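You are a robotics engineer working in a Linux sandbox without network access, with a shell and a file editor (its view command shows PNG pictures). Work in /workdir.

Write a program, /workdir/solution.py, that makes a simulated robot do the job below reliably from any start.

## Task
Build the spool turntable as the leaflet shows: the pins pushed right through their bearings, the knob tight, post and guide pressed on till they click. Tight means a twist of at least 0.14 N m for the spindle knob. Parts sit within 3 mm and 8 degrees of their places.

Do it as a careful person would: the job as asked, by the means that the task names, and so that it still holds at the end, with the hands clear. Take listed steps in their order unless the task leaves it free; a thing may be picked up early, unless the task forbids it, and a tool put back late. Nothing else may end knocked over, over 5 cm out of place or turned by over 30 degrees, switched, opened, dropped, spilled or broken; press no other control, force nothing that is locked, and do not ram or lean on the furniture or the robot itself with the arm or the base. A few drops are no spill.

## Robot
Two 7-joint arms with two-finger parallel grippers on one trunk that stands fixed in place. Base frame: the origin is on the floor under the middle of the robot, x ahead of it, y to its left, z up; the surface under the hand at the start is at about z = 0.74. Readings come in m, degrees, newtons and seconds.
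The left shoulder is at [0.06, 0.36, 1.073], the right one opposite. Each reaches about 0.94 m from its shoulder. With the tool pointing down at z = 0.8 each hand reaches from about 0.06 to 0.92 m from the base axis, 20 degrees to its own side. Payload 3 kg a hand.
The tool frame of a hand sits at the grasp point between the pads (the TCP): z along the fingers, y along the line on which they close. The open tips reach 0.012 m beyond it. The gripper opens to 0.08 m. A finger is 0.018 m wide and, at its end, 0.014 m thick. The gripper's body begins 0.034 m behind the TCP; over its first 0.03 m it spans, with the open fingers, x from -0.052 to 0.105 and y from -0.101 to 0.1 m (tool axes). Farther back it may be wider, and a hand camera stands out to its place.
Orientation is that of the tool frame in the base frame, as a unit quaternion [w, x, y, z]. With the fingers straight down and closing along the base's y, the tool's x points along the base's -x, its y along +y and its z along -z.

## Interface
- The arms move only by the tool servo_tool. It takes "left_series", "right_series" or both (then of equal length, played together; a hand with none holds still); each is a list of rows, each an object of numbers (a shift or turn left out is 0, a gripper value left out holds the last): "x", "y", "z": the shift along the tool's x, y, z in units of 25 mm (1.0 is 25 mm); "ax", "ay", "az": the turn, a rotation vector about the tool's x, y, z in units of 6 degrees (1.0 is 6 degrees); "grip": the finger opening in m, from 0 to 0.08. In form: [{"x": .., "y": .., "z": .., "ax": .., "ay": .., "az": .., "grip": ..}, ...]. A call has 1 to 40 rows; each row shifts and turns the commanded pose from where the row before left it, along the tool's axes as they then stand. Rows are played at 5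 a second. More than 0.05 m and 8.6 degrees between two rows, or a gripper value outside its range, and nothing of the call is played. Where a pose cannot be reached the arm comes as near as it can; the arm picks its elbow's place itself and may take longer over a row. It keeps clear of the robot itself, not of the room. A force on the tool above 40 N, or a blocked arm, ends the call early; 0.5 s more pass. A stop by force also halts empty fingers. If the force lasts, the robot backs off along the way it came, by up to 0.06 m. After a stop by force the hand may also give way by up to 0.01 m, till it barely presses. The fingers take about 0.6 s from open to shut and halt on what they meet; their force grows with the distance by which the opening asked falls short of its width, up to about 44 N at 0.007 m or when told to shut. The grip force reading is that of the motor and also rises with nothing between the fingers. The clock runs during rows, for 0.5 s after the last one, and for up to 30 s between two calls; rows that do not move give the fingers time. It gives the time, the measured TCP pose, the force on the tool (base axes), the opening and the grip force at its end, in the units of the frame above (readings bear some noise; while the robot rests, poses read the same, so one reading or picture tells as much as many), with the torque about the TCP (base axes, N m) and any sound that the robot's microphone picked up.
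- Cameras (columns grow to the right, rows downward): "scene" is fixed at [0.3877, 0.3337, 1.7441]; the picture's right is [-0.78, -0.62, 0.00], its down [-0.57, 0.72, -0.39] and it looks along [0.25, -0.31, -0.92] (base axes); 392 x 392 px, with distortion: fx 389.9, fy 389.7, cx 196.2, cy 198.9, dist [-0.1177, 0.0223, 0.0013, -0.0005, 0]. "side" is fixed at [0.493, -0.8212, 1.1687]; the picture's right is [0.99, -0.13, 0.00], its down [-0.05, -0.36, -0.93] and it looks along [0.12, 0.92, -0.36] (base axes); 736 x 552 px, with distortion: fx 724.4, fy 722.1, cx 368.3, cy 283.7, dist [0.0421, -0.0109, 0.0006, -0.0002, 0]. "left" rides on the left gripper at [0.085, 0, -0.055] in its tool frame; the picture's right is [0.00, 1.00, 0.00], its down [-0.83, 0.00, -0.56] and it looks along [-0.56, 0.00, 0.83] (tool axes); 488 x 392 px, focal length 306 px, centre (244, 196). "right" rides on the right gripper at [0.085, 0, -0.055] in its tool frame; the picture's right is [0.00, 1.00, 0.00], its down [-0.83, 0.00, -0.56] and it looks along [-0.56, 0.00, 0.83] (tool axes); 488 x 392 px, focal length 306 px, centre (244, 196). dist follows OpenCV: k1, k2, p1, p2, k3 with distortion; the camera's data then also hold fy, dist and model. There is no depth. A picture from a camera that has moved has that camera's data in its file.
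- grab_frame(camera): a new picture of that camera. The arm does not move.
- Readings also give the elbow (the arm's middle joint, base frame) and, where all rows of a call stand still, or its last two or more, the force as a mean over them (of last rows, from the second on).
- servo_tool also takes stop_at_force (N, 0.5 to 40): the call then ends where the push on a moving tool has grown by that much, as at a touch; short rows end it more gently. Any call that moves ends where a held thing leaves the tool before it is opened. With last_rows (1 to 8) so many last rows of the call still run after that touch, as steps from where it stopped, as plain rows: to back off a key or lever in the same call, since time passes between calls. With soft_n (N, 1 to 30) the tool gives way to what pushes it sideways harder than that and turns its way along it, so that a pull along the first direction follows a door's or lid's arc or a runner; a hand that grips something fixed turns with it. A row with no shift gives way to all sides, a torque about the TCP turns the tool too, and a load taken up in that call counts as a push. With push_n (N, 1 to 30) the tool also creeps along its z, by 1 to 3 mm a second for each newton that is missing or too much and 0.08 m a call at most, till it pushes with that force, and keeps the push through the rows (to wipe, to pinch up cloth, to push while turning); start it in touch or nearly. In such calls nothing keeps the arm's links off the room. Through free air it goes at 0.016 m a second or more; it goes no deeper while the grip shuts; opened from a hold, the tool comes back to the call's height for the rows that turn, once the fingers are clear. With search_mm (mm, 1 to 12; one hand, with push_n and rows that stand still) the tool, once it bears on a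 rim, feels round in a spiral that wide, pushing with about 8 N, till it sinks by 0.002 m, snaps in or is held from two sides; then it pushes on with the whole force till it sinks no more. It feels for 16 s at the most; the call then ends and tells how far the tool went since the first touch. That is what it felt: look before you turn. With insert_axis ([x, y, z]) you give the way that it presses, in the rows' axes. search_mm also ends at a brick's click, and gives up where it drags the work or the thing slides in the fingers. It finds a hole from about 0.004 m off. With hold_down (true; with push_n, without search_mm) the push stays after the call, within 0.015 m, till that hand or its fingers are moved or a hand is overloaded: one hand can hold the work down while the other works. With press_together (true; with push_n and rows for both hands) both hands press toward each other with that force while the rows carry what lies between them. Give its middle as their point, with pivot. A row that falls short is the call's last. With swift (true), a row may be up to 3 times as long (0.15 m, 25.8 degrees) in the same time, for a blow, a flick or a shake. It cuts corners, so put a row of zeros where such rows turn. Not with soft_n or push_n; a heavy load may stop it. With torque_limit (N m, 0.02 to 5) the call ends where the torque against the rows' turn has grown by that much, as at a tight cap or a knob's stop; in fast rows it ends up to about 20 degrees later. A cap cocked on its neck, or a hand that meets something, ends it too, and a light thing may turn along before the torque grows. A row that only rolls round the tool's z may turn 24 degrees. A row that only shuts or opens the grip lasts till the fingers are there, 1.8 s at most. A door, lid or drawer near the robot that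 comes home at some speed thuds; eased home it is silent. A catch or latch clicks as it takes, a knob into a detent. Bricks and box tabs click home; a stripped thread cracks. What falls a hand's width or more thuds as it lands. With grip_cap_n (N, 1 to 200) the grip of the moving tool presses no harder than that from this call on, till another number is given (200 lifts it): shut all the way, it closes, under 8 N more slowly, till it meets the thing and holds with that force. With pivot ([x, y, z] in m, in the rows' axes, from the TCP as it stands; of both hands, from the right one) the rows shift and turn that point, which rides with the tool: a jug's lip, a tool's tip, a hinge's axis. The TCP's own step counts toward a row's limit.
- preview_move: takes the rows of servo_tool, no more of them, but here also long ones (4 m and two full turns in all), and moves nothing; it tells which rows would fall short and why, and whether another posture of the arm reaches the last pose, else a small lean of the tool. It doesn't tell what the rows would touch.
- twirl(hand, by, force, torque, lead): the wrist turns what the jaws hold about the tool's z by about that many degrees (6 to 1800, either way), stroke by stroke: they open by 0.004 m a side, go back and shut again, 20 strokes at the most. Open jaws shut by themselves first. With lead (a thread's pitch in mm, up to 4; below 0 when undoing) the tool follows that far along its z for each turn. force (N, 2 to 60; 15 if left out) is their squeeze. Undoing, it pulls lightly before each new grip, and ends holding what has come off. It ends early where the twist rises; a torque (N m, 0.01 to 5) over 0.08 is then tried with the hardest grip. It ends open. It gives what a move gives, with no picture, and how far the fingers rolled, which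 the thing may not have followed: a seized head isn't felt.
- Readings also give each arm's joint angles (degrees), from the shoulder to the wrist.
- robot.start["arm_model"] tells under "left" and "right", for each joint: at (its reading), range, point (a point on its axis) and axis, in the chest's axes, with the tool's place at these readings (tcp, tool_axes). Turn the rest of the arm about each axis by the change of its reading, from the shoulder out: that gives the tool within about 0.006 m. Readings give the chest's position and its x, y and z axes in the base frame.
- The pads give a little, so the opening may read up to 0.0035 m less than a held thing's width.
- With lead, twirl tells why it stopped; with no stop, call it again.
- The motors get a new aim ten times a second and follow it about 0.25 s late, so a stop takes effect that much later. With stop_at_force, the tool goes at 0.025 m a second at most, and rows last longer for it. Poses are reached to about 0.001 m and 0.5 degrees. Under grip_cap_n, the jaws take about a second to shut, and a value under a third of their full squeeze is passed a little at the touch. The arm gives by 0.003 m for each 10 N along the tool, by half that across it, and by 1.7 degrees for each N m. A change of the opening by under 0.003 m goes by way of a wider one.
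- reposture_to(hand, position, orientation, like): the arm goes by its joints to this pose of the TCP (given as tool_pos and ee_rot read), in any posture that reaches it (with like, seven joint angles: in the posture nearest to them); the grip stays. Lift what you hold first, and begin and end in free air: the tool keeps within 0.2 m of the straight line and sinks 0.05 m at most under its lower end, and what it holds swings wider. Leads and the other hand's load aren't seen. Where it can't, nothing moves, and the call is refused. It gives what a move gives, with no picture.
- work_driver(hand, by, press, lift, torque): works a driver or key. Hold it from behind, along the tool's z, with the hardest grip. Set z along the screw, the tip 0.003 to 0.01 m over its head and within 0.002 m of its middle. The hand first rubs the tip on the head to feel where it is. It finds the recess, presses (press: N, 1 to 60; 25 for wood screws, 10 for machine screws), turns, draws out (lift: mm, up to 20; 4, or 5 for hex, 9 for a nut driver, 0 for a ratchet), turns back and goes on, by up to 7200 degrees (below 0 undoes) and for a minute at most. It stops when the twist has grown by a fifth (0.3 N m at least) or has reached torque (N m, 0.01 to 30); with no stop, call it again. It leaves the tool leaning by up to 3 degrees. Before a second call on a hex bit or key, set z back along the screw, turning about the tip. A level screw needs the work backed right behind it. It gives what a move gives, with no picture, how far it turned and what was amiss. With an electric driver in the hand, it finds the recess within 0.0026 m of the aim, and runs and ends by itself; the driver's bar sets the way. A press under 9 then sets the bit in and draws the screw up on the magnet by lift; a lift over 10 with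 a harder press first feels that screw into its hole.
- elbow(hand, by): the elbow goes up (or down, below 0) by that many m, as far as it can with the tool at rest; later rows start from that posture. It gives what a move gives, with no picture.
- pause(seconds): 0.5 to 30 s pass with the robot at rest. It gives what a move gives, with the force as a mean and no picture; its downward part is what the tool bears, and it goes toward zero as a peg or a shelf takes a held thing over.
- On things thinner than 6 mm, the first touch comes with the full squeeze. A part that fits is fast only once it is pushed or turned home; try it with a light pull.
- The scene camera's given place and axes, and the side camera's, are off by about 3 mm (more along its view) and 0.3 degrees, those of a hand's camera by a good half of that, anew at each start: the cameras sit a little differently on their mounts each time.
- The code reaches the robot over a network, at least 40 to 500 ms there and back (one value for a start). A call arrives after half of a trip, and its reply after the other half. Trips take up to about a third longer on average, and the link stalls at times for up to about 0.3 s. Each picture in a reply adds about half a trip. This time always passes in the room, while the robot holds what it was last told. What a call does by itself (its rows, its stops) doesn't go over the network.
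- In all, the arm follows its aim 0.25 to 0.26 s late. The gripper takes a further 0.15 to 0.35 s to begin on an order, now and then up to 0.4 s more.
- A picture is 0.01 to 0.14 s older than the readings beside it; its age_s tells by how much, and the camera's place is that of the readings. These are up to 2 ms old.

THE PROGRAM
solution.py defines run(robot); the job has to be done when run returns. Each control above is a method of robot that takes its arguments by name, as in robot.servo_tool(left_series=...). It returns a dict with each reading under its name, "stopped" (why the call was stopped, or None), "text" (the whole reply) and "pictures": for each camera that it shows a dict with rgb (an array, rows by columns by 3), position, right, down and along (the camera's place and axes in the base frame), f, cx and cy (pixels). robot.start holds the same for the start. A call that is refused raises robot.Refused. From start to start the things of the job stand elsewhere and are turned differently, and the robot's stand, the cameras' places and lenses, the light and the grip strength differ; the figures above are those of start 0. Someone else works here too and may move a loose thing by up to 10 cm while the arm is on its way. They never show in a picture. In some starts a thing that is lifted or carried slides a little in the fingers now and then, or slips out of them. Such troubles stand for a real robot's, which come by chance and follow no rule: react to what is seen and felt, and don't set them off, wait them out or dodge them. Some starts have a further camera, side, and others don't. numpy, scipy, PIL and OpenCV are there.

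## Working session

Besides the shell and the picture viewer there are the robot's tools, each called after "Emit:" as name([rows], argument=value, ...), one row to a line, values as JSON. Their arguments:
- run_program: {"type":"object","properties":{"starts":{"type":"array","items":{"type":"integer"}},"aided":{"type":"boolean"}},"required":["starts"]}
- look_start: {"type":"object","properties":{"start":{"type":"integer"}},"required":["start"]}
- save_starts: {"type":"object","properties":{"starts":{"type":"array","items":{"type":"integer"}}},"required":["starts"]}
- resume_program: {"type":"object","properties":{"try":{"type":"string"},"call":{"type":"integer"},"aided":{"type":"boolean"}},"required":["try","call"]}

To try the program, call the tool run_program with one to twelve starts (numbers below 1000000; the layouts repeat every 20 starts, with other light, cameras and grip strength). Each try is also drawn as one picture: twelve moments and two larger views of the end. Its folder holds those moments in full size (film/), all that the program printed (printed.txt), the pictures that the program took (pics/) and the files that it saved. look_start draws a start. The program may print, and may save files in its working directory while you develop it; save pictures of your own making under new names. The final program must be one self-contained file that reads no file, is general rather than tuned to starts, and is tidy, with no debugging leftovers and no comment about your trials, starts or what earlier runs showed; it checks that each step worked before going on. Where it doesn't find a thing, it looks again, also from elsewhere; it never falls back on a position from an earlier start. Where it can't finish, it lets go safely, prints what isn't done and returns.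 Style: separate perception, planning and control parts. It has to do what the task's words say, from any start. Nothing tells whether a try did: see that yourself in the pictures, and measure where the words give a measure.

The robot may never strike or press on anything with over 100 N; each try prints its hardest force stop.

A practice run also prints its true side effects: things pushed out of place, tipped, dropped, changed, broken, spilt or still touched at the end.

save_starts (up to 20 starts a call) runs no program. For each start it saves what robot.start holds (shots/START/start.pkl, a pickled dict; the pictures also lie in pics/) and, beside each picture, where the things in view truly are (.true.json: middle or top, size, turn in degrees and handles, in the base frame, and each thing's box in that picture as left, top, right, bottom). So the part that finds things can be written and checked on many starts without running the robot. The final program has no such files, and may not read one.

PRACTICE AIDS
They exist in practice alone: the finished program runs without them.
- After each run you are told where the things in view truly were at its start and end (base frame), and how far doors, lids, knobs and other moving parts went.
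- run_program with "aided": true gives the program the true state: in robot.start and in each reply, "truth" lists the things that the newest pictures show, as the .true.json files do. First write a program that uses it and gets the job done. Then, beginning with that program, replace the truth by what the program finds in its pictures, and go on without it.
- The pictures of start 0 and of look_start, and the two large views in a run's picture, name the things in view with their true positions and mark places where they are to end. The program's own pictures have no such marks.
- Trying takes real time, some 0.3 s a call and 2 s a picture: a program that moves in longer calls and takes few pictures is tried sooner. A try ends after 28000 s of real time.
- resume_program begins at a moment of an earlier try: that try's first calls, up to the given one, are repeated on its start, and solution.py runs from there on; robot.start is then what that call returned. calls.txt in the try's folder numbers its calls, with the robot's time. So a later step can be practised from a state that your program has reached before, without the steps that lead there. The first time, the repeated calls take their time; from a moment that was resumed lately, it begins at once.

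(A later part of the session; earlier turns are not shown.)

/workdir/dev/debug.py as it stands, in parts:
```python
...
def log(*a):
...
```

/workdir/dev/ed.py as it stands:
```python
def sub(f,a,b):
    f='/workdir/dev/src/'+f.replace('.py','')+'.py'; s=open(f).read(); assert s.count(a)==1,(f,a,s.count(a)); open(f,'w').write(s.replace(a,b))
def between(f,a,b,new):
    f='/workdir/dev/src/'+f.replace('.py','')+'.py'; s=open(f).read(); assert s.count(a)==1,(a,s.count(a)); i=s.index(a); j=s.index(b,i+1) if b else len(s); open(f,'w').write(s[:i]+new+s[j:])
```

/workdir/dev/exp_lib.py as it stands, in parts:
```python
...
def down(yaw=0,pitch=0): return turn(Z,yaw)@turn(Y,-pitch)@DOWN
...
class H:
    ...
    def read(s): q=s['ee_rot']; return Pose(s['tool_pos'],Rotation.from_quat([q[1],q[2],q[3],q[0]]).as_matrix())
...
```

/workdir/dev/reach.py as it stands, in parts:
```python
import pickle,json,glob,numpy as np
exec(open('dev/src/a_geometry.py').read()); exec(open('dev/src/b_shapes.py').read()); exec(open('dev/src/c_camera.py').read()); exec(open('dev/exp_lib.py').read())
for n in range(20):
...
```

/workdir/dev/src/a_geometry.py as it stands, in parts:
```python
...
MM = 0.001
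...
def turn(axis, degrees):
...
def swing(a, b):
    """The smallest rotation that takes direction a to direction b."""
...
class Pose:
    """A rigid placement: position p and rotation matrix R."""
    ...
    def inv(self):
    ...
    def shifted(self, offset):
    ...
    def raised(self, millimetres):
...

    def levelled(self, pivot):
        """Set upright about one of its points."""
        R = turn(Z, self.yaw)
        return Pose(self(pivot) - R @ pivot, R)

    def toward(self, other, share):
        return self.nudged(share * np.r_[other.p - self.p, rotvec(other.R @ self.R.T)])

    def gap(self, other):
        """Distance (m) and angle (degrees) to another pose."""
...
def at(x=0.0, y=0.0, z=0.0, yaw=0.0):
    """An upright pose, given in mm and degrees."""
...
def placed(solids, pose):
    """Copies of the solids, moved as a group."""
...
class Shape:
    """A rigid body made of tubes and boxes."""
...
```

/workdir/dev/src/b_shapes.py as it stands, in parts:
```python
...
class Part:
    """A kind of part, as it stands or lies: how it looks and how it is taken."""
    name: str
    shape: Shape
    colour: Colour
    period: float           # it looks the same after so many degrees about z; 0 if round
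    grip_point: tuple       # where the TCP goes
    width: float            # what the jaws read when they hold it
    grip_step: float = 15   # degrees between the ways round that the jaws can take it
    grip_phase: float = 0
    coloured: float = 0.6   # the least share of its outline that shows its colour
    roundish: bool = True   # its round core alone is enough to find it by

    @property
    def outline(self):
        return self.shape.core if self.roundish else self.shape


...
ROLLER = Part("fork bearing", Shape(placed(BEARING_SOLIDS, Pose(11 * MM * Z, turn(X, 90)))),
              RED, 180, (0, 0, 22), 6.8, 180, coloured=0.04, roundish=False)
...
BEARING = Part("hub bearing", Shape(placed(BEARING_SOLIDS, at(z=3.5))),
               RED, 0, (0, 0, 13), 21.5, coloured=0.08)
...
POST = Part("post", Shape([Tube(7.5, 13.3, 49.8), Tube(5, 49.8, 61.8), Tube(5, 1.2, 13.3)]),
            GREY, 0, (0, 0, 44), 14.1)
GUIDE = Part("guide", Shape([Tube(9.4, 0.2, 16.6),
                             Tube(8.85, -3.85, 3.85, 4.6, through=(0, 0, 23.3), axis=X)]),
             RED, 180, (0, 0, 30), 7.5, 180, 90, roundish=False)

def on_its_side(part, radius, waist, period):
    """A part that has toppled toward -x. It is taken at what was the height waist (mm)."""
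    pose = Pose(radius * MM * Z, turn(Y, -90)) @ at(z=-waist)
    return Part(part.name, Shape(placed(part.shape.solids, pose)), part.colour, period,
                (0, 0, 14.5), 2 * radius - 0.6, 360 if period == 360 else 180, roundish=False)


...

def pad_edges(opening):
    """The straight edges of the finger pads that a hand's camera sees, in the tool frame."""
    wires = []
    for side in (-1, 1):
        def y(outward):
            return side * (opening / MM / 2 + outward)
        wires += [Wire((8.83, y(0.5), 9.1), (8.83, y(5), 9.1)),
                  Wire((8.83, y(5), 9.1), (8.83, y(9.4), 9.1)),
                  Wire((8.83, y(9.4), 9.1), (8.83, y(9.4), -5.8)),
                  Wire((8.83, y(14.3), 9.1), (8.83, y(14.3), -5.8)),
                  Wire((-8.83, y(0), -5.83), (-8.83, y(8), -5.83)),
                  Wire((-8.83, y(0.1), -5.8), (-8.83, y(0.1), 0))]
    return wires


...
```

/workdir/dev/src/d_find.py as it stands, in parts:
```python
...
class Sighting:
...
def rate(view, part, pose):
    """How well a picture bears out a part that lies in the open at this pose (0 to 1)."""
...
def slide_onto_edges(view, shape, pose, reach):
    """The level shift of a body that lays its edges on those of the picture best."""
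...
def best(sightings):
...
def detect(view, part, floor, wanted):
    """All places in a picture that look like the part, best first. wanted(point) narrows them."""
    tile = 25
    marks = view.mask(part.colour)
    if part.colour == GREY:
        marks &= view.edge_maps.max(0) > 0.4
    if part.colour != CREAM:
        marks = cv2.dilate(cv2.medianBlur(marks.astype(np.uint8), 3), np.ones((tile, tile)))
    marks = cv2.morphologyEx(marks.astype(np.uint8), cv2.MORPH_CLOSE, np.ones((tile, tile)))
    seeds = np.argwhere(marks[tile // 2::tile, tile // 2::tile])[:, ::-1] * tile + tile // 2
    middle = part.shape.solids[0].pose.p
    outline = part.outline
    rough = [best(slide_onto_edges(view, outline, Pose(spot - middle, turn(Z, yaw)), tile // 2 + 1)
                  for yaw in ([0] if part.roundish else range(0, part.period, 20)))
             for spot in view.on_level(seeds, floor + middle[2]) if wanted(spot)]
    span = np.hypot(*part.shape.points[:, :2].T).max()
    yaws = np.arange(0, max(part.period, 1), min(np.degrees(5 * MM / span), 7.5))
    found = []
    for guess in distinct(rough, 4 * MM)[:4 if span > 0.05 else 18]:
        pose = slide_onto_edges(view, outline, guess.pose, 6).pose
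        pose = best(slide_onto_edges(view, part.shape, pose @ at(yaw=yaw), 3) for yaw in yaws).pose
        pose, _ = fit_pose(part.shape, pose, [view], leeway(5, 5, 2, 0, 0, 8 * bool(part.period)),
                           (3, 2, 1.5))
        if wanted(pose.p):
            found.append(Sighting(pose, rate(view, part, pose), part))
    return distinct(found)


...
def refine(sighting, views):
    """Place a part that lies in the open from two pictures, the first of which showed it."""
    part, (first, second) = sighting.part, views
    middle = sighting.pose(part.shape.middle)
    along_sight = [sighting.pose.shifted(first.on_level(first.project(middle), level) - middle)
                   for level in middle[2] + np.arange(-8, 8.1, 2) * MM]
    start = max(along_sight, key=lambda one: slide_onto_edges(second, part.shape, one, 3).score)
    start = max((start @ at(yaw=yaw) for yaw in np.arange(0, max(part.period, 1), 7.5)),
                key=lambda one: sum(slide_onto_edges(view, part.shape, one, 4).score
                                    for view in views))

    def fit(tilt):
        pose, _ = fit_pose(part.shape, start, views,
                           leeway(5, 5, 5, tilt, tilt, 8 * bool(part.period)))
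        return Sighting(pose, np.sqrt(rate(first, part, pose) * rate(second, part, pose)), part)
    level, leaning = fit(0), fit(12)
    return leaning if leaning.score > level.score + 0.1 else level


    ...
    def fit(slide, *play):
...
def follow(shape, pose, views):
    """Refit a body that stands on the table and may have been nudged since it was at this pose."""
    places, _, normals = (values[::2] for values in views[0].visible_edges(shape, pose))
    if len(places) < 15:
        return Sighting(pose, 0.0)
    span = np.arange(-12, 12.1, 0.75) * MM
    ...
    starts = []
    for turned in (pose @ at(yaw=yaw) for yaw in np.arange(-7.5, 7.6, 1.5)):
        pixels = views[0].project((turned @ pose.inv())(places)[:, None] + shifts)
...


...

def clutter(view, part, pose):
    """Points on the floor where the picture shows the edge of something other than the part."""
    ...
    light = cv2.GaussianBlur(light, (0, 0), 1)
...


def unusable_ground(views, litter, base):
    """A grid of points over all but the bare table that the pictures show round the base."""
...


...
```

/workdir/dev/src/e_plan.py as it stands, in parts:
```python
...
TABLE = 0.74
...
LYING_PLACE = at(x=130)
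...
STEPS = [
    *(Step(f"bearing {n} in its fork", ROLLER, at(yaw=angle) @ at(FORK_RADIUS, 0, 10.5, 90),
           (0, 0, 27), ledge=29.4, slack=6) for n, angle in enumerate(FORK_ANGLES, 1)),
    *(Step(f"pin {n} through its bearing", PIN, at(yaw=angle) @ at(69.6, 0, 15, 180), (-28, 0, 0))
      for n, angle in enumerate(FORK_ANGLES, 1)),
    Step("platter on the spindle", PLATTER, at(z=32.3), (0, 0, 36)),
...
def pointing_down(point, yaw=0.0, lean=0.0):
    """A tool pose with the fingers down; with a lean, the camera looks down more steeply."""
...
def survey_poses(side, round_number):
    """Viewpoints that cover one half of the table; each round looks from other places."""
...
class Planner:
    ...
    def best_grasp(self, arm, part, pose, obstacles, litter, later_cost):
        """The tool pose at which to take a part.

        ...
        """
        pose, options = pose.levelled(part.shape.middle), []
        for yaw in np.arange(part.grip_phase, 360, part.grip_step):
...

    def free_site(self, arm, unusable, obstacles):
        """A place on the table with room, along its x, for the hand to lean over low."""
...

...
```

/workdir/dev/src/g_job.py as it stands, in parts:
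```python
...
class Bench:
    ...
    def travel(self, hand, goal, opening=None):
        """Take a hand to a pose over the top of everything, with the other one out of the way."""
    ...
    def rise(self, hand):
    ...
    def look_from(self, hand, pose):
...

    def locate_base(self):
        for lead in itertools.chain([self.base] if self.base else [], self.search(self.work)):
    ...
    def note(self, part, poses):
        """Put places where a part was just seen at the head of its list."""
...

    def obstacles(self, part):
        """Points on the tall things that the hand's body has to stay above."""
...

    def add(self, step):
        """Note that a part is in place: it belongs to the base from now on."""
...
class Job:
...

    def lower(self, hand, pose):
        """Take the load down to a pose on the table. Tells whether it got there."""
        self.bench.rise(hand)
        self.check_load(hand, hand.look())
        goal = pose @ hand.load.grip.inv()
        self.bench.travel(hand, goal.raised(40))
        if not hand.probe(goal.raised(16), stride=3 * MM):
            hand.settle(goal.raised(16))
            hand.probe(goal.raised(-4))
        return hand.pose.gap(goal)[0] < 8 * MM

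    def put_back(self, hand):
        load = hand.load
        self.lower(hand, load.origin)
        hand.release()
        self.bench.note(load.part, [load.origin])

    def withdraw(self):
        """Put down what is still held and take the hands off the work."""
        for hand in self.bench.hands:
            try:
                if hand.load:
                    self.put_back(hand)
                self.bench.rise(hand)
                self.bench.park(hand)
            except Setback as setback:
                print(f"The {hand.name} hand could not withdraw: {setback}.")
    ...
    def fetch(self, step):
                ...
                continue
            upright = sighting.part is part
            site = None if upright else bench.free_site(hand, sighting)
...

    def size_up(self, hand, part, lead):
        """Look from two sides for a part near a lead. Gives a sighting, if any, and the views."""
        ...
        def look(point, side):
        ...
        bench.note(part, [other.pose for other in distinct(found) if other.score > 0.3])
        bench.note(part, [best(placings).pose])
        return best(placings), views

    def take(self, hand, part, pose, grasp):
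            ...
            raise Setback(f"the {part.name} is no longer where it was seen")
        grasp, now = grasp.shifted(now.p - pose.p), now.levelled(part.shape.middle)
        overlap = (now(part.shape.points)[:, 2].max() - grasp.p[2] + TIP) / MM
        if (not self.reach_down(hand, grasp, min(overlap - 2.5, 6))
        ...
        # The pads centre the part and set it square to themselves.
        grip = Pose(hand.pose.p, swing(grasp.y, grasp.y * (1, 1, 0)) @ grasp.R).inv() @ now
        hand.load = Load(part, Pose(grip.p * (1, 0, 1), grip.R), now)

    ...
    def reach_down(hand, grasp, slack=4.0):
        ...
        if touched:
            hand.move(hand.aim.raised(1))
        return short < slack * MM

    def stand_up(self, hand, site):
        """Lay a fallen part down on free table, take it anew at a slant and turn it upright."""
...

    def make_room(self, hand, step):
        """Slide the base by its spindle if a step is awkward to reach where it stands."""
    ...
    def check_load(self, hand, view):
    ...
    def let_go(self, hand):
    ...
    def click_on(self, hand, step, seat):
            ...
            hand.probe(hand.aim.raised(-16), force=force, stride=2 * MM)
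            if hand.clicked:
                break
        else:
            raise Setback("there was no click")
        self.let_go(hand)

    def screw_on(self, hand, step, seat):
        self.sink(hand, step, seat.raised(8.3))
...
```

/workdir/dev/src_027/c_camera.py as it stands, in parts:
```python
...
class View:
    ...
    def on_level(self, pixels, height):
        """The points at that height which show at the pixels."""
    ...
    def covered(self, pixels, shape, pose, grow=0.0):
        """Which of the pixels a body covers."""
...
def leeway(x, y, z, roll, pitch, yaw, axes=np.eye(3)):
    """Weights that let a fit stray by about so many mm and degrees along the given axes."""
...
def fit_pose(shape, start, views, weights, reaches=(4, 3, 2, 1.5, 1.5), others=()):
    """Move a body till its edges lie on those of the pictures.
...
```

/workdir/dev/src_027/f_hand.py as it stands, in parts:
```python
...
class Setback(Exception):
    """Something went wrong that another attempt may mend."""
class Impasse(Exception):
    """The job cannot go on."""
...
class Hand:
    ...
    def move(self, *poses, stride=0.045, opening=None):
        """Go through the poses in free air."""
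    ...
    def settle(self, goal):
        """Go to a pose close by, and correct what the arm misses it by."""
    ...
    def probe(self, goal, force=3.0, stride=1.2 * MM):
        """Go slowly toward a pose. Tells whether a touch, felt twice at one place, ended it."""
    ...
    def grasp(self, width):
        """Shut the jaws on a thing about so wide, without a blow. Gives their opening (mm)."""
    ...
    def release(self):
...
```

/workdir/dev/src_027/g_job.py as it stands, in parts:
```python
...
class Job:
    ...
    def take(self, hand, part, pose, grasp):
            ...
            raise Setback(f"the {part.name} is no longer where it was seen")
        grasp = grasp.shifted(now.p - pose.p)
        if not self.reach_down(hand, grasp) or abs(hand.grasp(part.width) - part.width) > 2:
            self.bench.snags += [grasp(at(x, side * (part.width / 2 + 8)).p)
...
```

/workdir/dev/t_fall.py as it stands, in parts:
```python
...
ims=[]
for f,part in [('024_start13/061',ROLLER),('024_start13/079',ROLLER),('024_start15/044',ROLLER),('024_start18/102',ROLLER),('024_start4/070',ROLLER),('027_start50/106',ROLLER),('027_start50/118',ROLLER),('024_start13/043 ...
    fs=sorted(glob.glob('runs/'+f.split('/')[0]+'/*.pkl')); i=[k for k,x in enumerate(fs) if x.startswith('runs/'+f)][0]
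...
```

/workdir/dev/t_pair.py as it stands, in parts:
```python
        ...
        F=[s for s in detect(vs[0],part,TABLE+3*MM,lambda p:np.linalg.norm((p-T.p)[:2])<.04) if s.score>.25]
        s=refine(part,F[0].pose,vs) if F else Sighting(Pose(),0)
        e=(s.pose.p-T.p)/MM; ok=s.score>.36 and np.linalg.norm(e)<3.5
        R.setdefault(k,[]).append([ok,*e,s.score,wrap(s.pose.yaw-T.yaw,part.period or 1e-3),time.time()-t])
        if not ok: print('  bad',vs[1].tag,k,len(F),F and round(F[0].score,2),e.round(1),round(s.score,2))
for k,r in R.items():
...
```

View /workdir/v/b.png

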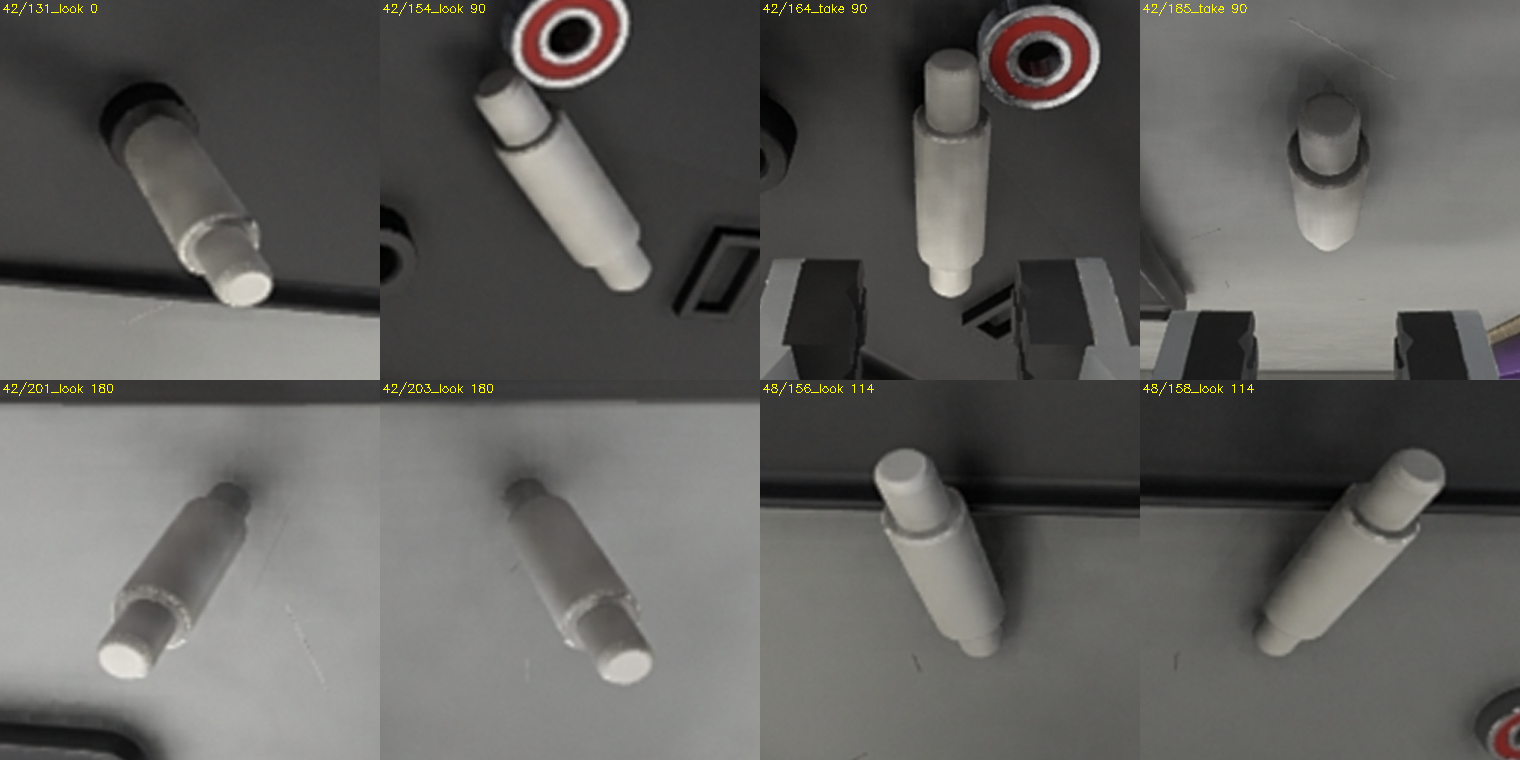

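```bash
cd /workdir; python3 - <<'E'
exec(open('dev/ed.py').read())
between('a_geometry','    def levelled(','    def toward(','''    def spun(self, degrees):
        """Turned in place about the vertical."""
        return Pose(self.p, turn(Z, degrees) @ self.R)

    def righted(self, pivot, up=Z):
        """Swung about one of its points till its z lies along up."""
        R = swing(self.z, up) @ self.R
        return Pose(self(pivot) - R @ pivot, R)

''')
sub('b_shapes','''    roundish: bool = True   # its round core alone is enough to find it by
''','''    roundish: bool = True   # its round core alone is enough to find it by
    slants: tuple = (0,)    # degrees about its y at which to look for it
''')
between('b_shapes','def on_its_side(','def pad_edges','''def toppled(radius, waist):
    """The pose of a part that has fallen toward -x, in a frame under its waist (mm)."""
    return Pose(radius * MM * Z, turn(Y, -90)) @ at(z=-waist)


def on_its_side(part, pose, width):
    return Part(part.name, Shape(placed(part.shape.solids, pose)), part.colour, 360,
                (0, 0, 14.5), width, 180, roundish=False, slants=(0, 20))


TOPPLED_POST = toppled(7.5, 31.5)
FALLEN = {ROLLER: replace(BEARING, name=ROLLER.name),
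          POST: on_its_side(POST, TOPPLED_POST, POST.width),
          GUIDE: on_its_side(GUIDE, toppled(9.4, 12), 18.2)}


''')
sub('d_find','''    rough = [best(slide_onto_edges(view, outline, Pose(spot - middle, turn(Z, yaw)), tile // 2 + 1)
                  for yaw in ([0] if part.roundish else range(0, part.period, 20)))
''','''    ways = [turn(Z, yaw) @ turn(Y, slant) for slant in part.slants
            for yaw in ([0] if part.roundish else range(0, part.period, 20))]
    rough = [best(slide_onto_edges(view, outline, Pose(spot - middle, way), tile // 2 + 1)
                  for way in ways)
''')
sub('d_find','part.shape, pose @ at(yaw=yaw), 3) for yaw in yaws','part.shape, pose.spun(yaw), 3) for yaw in yaws')
sub('d_find','(start @ at(yaw=yaw) for yaw','(start.spun(yaw) for yaw')
sub('d_find','for turned in (pose @ at(yaw=yaw) for yaw in np.arange(-7.5, 7.6, 1.5)):','for turned in map(pose.spun, np.arange(-7.5, 7.6, 1.5)):')
sub('d_find','''    level, leaning = fit(0), fit(12)
    return leaning if leaning.score > level.score + 0.1 else level''','''    plain, leaning = fit(0), fit(12)
    return leaning if leaning.score > plain.score + 0.1 or start.z[2] < 0.99 else plain''')
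between('d_find','def clutter(','def unusable_ground','''def clutter(view, floor, known=()):
    """Points on the floor where the picture shows an edge, but for those of the known bodies."""
    light = np.log(cv2.medianBlur(view.rgb, 5).mean(2, dtype=np.float32) + 10)
    light = cv2.GaussianBlur(light, (0, 0), 1)
    slope = np.hypot(cv2.Sobel(light, -1, 1, 0), cv2.Sobel(light, -1, 0, 1)) / 8
    pixels = np.argwhere(slope[::2, ::2] > 0.05)[:, ::-1] * 2
    for shape, pose in [(view.fingers, view.tool), *known]:
        pixels = pixels[~view.covered(pixels, shape, pose, 2.8 * MM)]
    return view.on_level(pixels, floor + 4 * MM)


''')
sub('e_plan','pose.levelled(part.shape.middle)','pose.righted(part.shape.middle)')
between('g_job','    def free_site(','    def locate_base','''    def free_site(self, hand):
        """Look for a place on the table at which to turn a part."""
        views = [self.look_from(hand, pose) for pose in survey_poses(hand.arm.side, 0)]
        unusable = unusable_ground(views, self.litter(views, TABLE), self.base)
        return self.planner.free_site(hand.arm, unusable, self.obstacles())

    def litter(self, views, floor, known=()):
        """Points on the floor where something other than the known bodies was seen or felt."""
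        return np.vstack(self.snags + [clutter(view, floor, known) for view in views])

''')
between('g_job','    def obstacles(','    def add(','''    def obstacles(self):
        """Points on the tall things that the hand's body has to stay above."""
        points = [self.base(self.work.shape.points)]
        if any(step.part is POST for step in STEPS[len(self.done) + 1:]):
            points += [Pose((*lead.p[:2], TABLE + 7.5 * MM))(POST.shape.points)
                       for lead in self.leads[POST.name][:1]]
        return np.vstack(points)

''')
between('g_job','    def lower(','    def withdraw','''    def lower(self, hand, pose):
        """Take the load down to a pose on the table. Tells whether it got there."""
        self.bench.rise(hand)
        self.check_load(hand, hand.look())
        goal = pose @ hand.load.grip.inv()
        self.bench.travel(hand, goal.raised(40))
        if not hand.probe(goal.raised(16), stride=3 * MM):
            hand.settle(goal.raised(16))
            hand.probe(goal.raised(-8))
        return hand.pose.gap(goal)[0] < 6 * MM

    def set_down(self, hand, pose):
        if not self.lower(hand, pose):
            self.bench.snags += [pose.p + at(x, y).p
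                                 for x, y in itertools.product(range(-20, 21, 5), repeat=2)]
            raise Setback(f"there is no room to put the {hand.load.part.name} down")
        hand.release()
        self.bench.rise(hand)

    def put_back(self, hand):
        load = hand.load
        self.lower(hand, load.origin)
        hand.release()
        self.bench.note(load.part, [load.origin])

''')
between('g_job','            upright = sighting.part is part','    def size_up','''            form, pose = sighting.part, sighting.pose
            goal, frame = step, bench.base
            if form is not part:
                goal, frame = replace(step, part=form, seat=LYING_PLACE), bench.free_site(hand)
            easiest_seat = functools.partial(self.planner.best_seat, hand.arm, goal, frame)
            litter = bench.litter(views, pose.p[2], [(form.shape, pose)])
            self.take(hand, form, pose, self.planner.best_grasp(
                hand.arm, form, pose, bench.obstacles(), litter, lambda grip: easiest_seat(grip)[1]))
            bench.leads[part.name].append(bench.leads[part.name].pop(0))
            if form is part:
                return hand
            self.set_down(hand, frame @ easiest_seat(hand.load.grip)[0])
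            self.stand_up(hand, form, frame)
        raise Impasse(f"no {part.name} is to be seen")

''')
sub('g_job','''        grasp, now = grasp.shifted(now.p - pose.p), now.levelled(part.shape.middle)
''','''        grasp = grasp.shifted(now.p - pose.p)
''')
sub('g_job','''        grip = Pose(hand.pose.p, swing(grasp.y, grasp.y * (1, 1, 0)) @ grasp.R).inv() @ now
''','''        tool = Pose(hand.pose.p, swing(grasp.y, grasp.y * (1, 1, 0)) @ grasp.R)
        grip = tool.inv() @ now.righted(part.shape.middle, now.z - now.z @ tool.y * tool.y)
''')
sub('g_job','''            hand.move(hand.aim.raised(1))
        return short''','''            hand.move(hand.aim.raised(0.5))
        return short''')
between('g_job','    def stand_up(','    def make_room','''    def stand_up(self, hand, part, site):
        """Take a part that lies at a free site with the hand aslant, and turn it upright."""
        lying = site @ LYING_PLACE
        self.bench.note(part, [lying @ at(x=10)])
        self.take(hand, part, lying, lying @ pointing_down(at(-2, 0, 14).p, lean=-30))

        def headroom(lean):
            held = pointing_down(np.zeros(3), lean=lean) @ hand.load.grip
            return -held(part.shape.points)[:, 2].min()
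        lean = 60 if headroom(60) > 25 * MM else 53
        self.set_down(hand, site @ pointing_down(headroom(lean) * Z, lean=lean) @ hand.load.grip)
        self.bench.note(part, [site @ at(x=-9, yaw=90)])

    def lay_down_post(self, hand):
        """Lay down the post, which is held foot up, so that it is stood up the other way."""
        site = self.bench.free_site(hand)
        self.set_down(hand, site)
        self.bench.note(POST, [site])
        self.take(hand, POST, site, site @ pointing_down(at(9, 0, 34.5).p, lean=60))
        self.set_down(hand, site @ LYING_PLACE @ TOPPLED_POST)
        self.bench.note(POST, [site @ LYING_PLACE @ at(x=-15)])

''')
sub('g_job','''        bench.note(part, [best(placings).pose])
        return best(placings), views
''','''        sighting = best(placings)
        if sighting.part is FALLEN[POST] and sighting.pose.inv()(lead.p)[0] < 0:
            # Its ends look alike: the foot is taken to be the one nearer to where it came down.
            sighting.pose = sighting.pose @ at(yaw=180)
        bench.note(part, [sighting.pose])
        return sighting, views
''')
sub('g_job','''            if hand.clicked:
                break
        else:
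            raise Setback("there was no click")
        self.let_go(hand)
''','''            if hand.clicked:
                self.let_go(hand)
                return
        if step.part is POST and (hand.pose @ hand.load.grip).p[2] < seat.p[2] + 3 * MM:
            self.lay_down_post(hand)
        raise Setback("there was no click")
''')
s=open('dev/t_fall.py').read()
i=s.index('for f,part in ['); j=s.index('\n',i)
s=s[:i]+"for f,part in [('031_start48/158',POST),('031_start42/154',POST),('024_start13/259',POST),('024_start15/256',POST),('031_start48/050',ROLLER),('024_start18/102',ROLLER)]:"+s[j:]
open('dev/t_fall.py','w').write(s)
E
OMP_NUM_THREADS=1 python3 dev/t_fall.py
```

```text
031_start48/158 tilt 114 | det 0.16 ref 0.07 tilt 0 e [-34.9  17.   19.6] 1s | det 0.49 ref 0.51 tilt 24 e [-1.8  0.3  0.9] 4s
031_start42/154 tilt 90 | det 0.26 ref 0.13 tilt 0 e [-12.6 -10.5  22.2] 1s | det 0.40 ref 0.28 tilt 0 e [-3.8  2.3 -0.7] 4s
024_start13/259 tilt 90 | det 0.27 ref 0.08 tilt 0 e [-35.1  -2.2  11.1] 1s | det 0.57 ref 0.46 tilt 0 e [ 0.9  1.2 -0.7] 4s
024_start15/256 tilt 90 | det 0.21 ref 0.08 tilt 0 e [ 21.  -21.6  12.1] 1s | det 0.46 ref 0.48 tilt 0 e [ 0.7 -0.4 -0.1] 5s
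031_start48/050 tilt 168 | det 0.42 ref 0.18 tilt 0 e [-5.9 -3.2  9.7] 1s | det 0.52 ref 0.54 tilt 0 e [-1.4  0.3 -1.1] 0s
024_start18/102 tilt 13 | det 0.33 ref 0.31 tilt 0 e [2.2 0.4 1.9] 0s | det 0.54 ref 0.49 tilt 0 e [ 0.2  0.4 -2.2] 0s
```

```bash
cd /workdir; python3 - <<'E'
exec(open('dev/ed.py').read())
between('d_find','    def fit(tilt):','def fit_held','''    def fit(pose, tilt):
        pose, _ = fit_pose(part.shape, pose, views,
                           leeway(5, 5, 5, tilt, tilt, 8 * bool(part.period)))
        return Sighting(pose, np.sqrt(rate(first, part, pose) * rate(second, part, pose)), part)
    level = fit(start.righted(part.shape.middle), 0)
    leaning = best(fit(level.pose.righted(part.shape.middle, start.z + 0.2 * way), 12)
                   for way in (Z, X, -X, Y, -Y))
    return leaning if leaning.score > level.score + 0.1 else level


''')
E
OMP_NUM_THREADS=1 python3 dev/t_fall.py
sed -i "s/refine(part,F\[0\].pose,vs)/refine(F[0],vs)/; s/^for lf in sorted.*/for lf in sorted(glob.glob('runs\/027_start4*\/log.txt')):/; s/        if not ok: print/        if s.pose.z[2]<.99999: print('  tilted',vs[1].tag,k,angle_between(s.pose.z,Z))\n        if not ok: print/" dev/t_pair.py
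(OMP_NUM_THREADS=1 python3 dev/t_pair.py roller pin bearing > /tmp/a.txt &  OMP_NUM_THREADS=1 python3 dev/t_pair.py platter collar knob post guide; wait; cat /tmp/a.txt)
```

```text
031_start48/158 tilt 114 | det 0.16 ref 0.07 tilt 0 e [-34.9  17.   19.6] 1s | det 0.49 ref 0.52 tilt 28 e [-1.8  0.3  0.9] 3s
031_start42/154 tilt 90 | det 0.26 ref 0.13 tilt 0 e [-12.6 -10.5  22.2] 1s | det 0.40 ref 0.28 tilt 0 e [-3.8  2.3 -0.7] 4s
024_start13/259 tilt 90 | det 0.27 ref 0.08 tilt 0 e [-35.1  -2.2  11.1] 1s | det 0.57 ref 0.46 tilt 0 e [ 0.9  1.2 -0.7] 4s
024_start15/256 tilt 90 | det 0.21 ref 0.08 tilt 0 e [ 21.  -21.6  12.1] 1s | det 0.46 ref 0.48 tilt 0 e [ 0.7 -0.4 -0.1] 5s
031_start48/050 tilt 168 | det 0.42 ref 0.32 tilt 13 e [-5.6 -2.9 10. ] 1s | det 0.52 ref 0.54 tilt 0 e [-1.4  0.3 -1.1] 0s
024_start18/102 tilt 13 | det 0.33 ref 0.44 tilt 19 e [1.9 0.4 1.5] 1s | det 0.54 ref 0.80 tilt 14 e [-0.8  0.6 -0.7] 0s
platter 7 / 7 mean [-0.05 -0.17  0.12] sd [0.54 0.54 0.31] score [0.55 0.59 0.65] yaw sd 1.4 t 1.5
collar 8 / 8 mean [-0.22 -0.19  0.47] sd [0.46 0.34 0.27] score [0.63 0.66 0.69] yaw sd 0.0 t 0.5
knob 8 / 8 mean [-0.19 -0.06  0.5 ] sd [0.6  0.31 0.23] score [0.51 0.52 0.58] yaw sd 0.3 t 1.2
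post 7 / 7 mean [-0.76 -0.03 -0.06] sd [0.46 0.73 0.12] score [0.61 0.66 0.74] yaw sd 0.0 t 0.6
guide 8 / 8 mean [-0.3   0.4   0.32] sd [0.86 0.92 0.24] score [0.63 0.63 0.67] yaw sd 0.5 t 0.9
  tilted 42/210_look pin 2.301507180979061
  tilted 47/061_look roller 2.4501909388305534
  tilted 49/175_look pin 0.8549287302513833
roller 22 / 22 mean [-0.69  0.08 -0.05] sd [0.53 0.91 0.41] score [0.44 0.47 0.52] yaw sd 1.2 t 0.8
pin 21 / 21 mean [-0.7  -0.01  0.19] sd [0.69 0.88 0.27] score [0.48 0.5  0.56] yaw sd 0.4 t 1.1
bearing 8 / 8 mean [-0.83  0.06  0.68] sd [0.59 0.8  0.12] score [0.79 0.82 0.85] yaw sd 0.0 t 0.4
```

```bash
cd /workdir; wc -l dev/src/*.py; cat dev/mk.sh; cat dev/ed.py
```

```text
  246 dev/src/a_geometry.py
  137 dev/src/b_shapes.py
  206 dev/src/c_camera.py
  233 dev/src/d_find.py
  195 dev/src/e_plan.py
  168 dev/src/f_hand.py
  575 dev/src/g_job.py
 1760 total
#!/bin/bash
# mk.sh [final | MAX_SETBACKS [state.pk]]
cd /workdir/dev
if [ "$1" = final ]; then cat src/*.py > ../solution.py
else cat src/*.py debug.py > ../solution.py; echo "MAX_SETBACKS=${1:-3}" >> ../solution.py
 if [ -n "$2" ]; then echo "RESUME='/workdir/$2'" >> ../solution.py; python3 -c "import pickle;print('resume at call',pickle.load(open('/workdir/$2','rb'))['calls'])"; else echo "RESUME=None" >> ../solution.py; fi
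fi
python3 -c "exec(open('/workdir/solution.py').read())"
def sub(f,a,b):
    f='/workdir/dev/src/'+f.replace('.py','')+'.py'; s=open(f).read(); assert s.count(a)==1,(f,a,s.count(a)); open(f,'w').write(s.replace(a,b))
def between(f,a,b,new):
    f='/workdir/dev/src/'+f.replace('.py','')+'.py'; s=open(f).read(); assert s.count(a)==1,(a,s.count(a)); i=s.index(a); j=s.index(b,i+1) if b else len(s); open(f,'w').write(s[:i]+new+s[j:])
```

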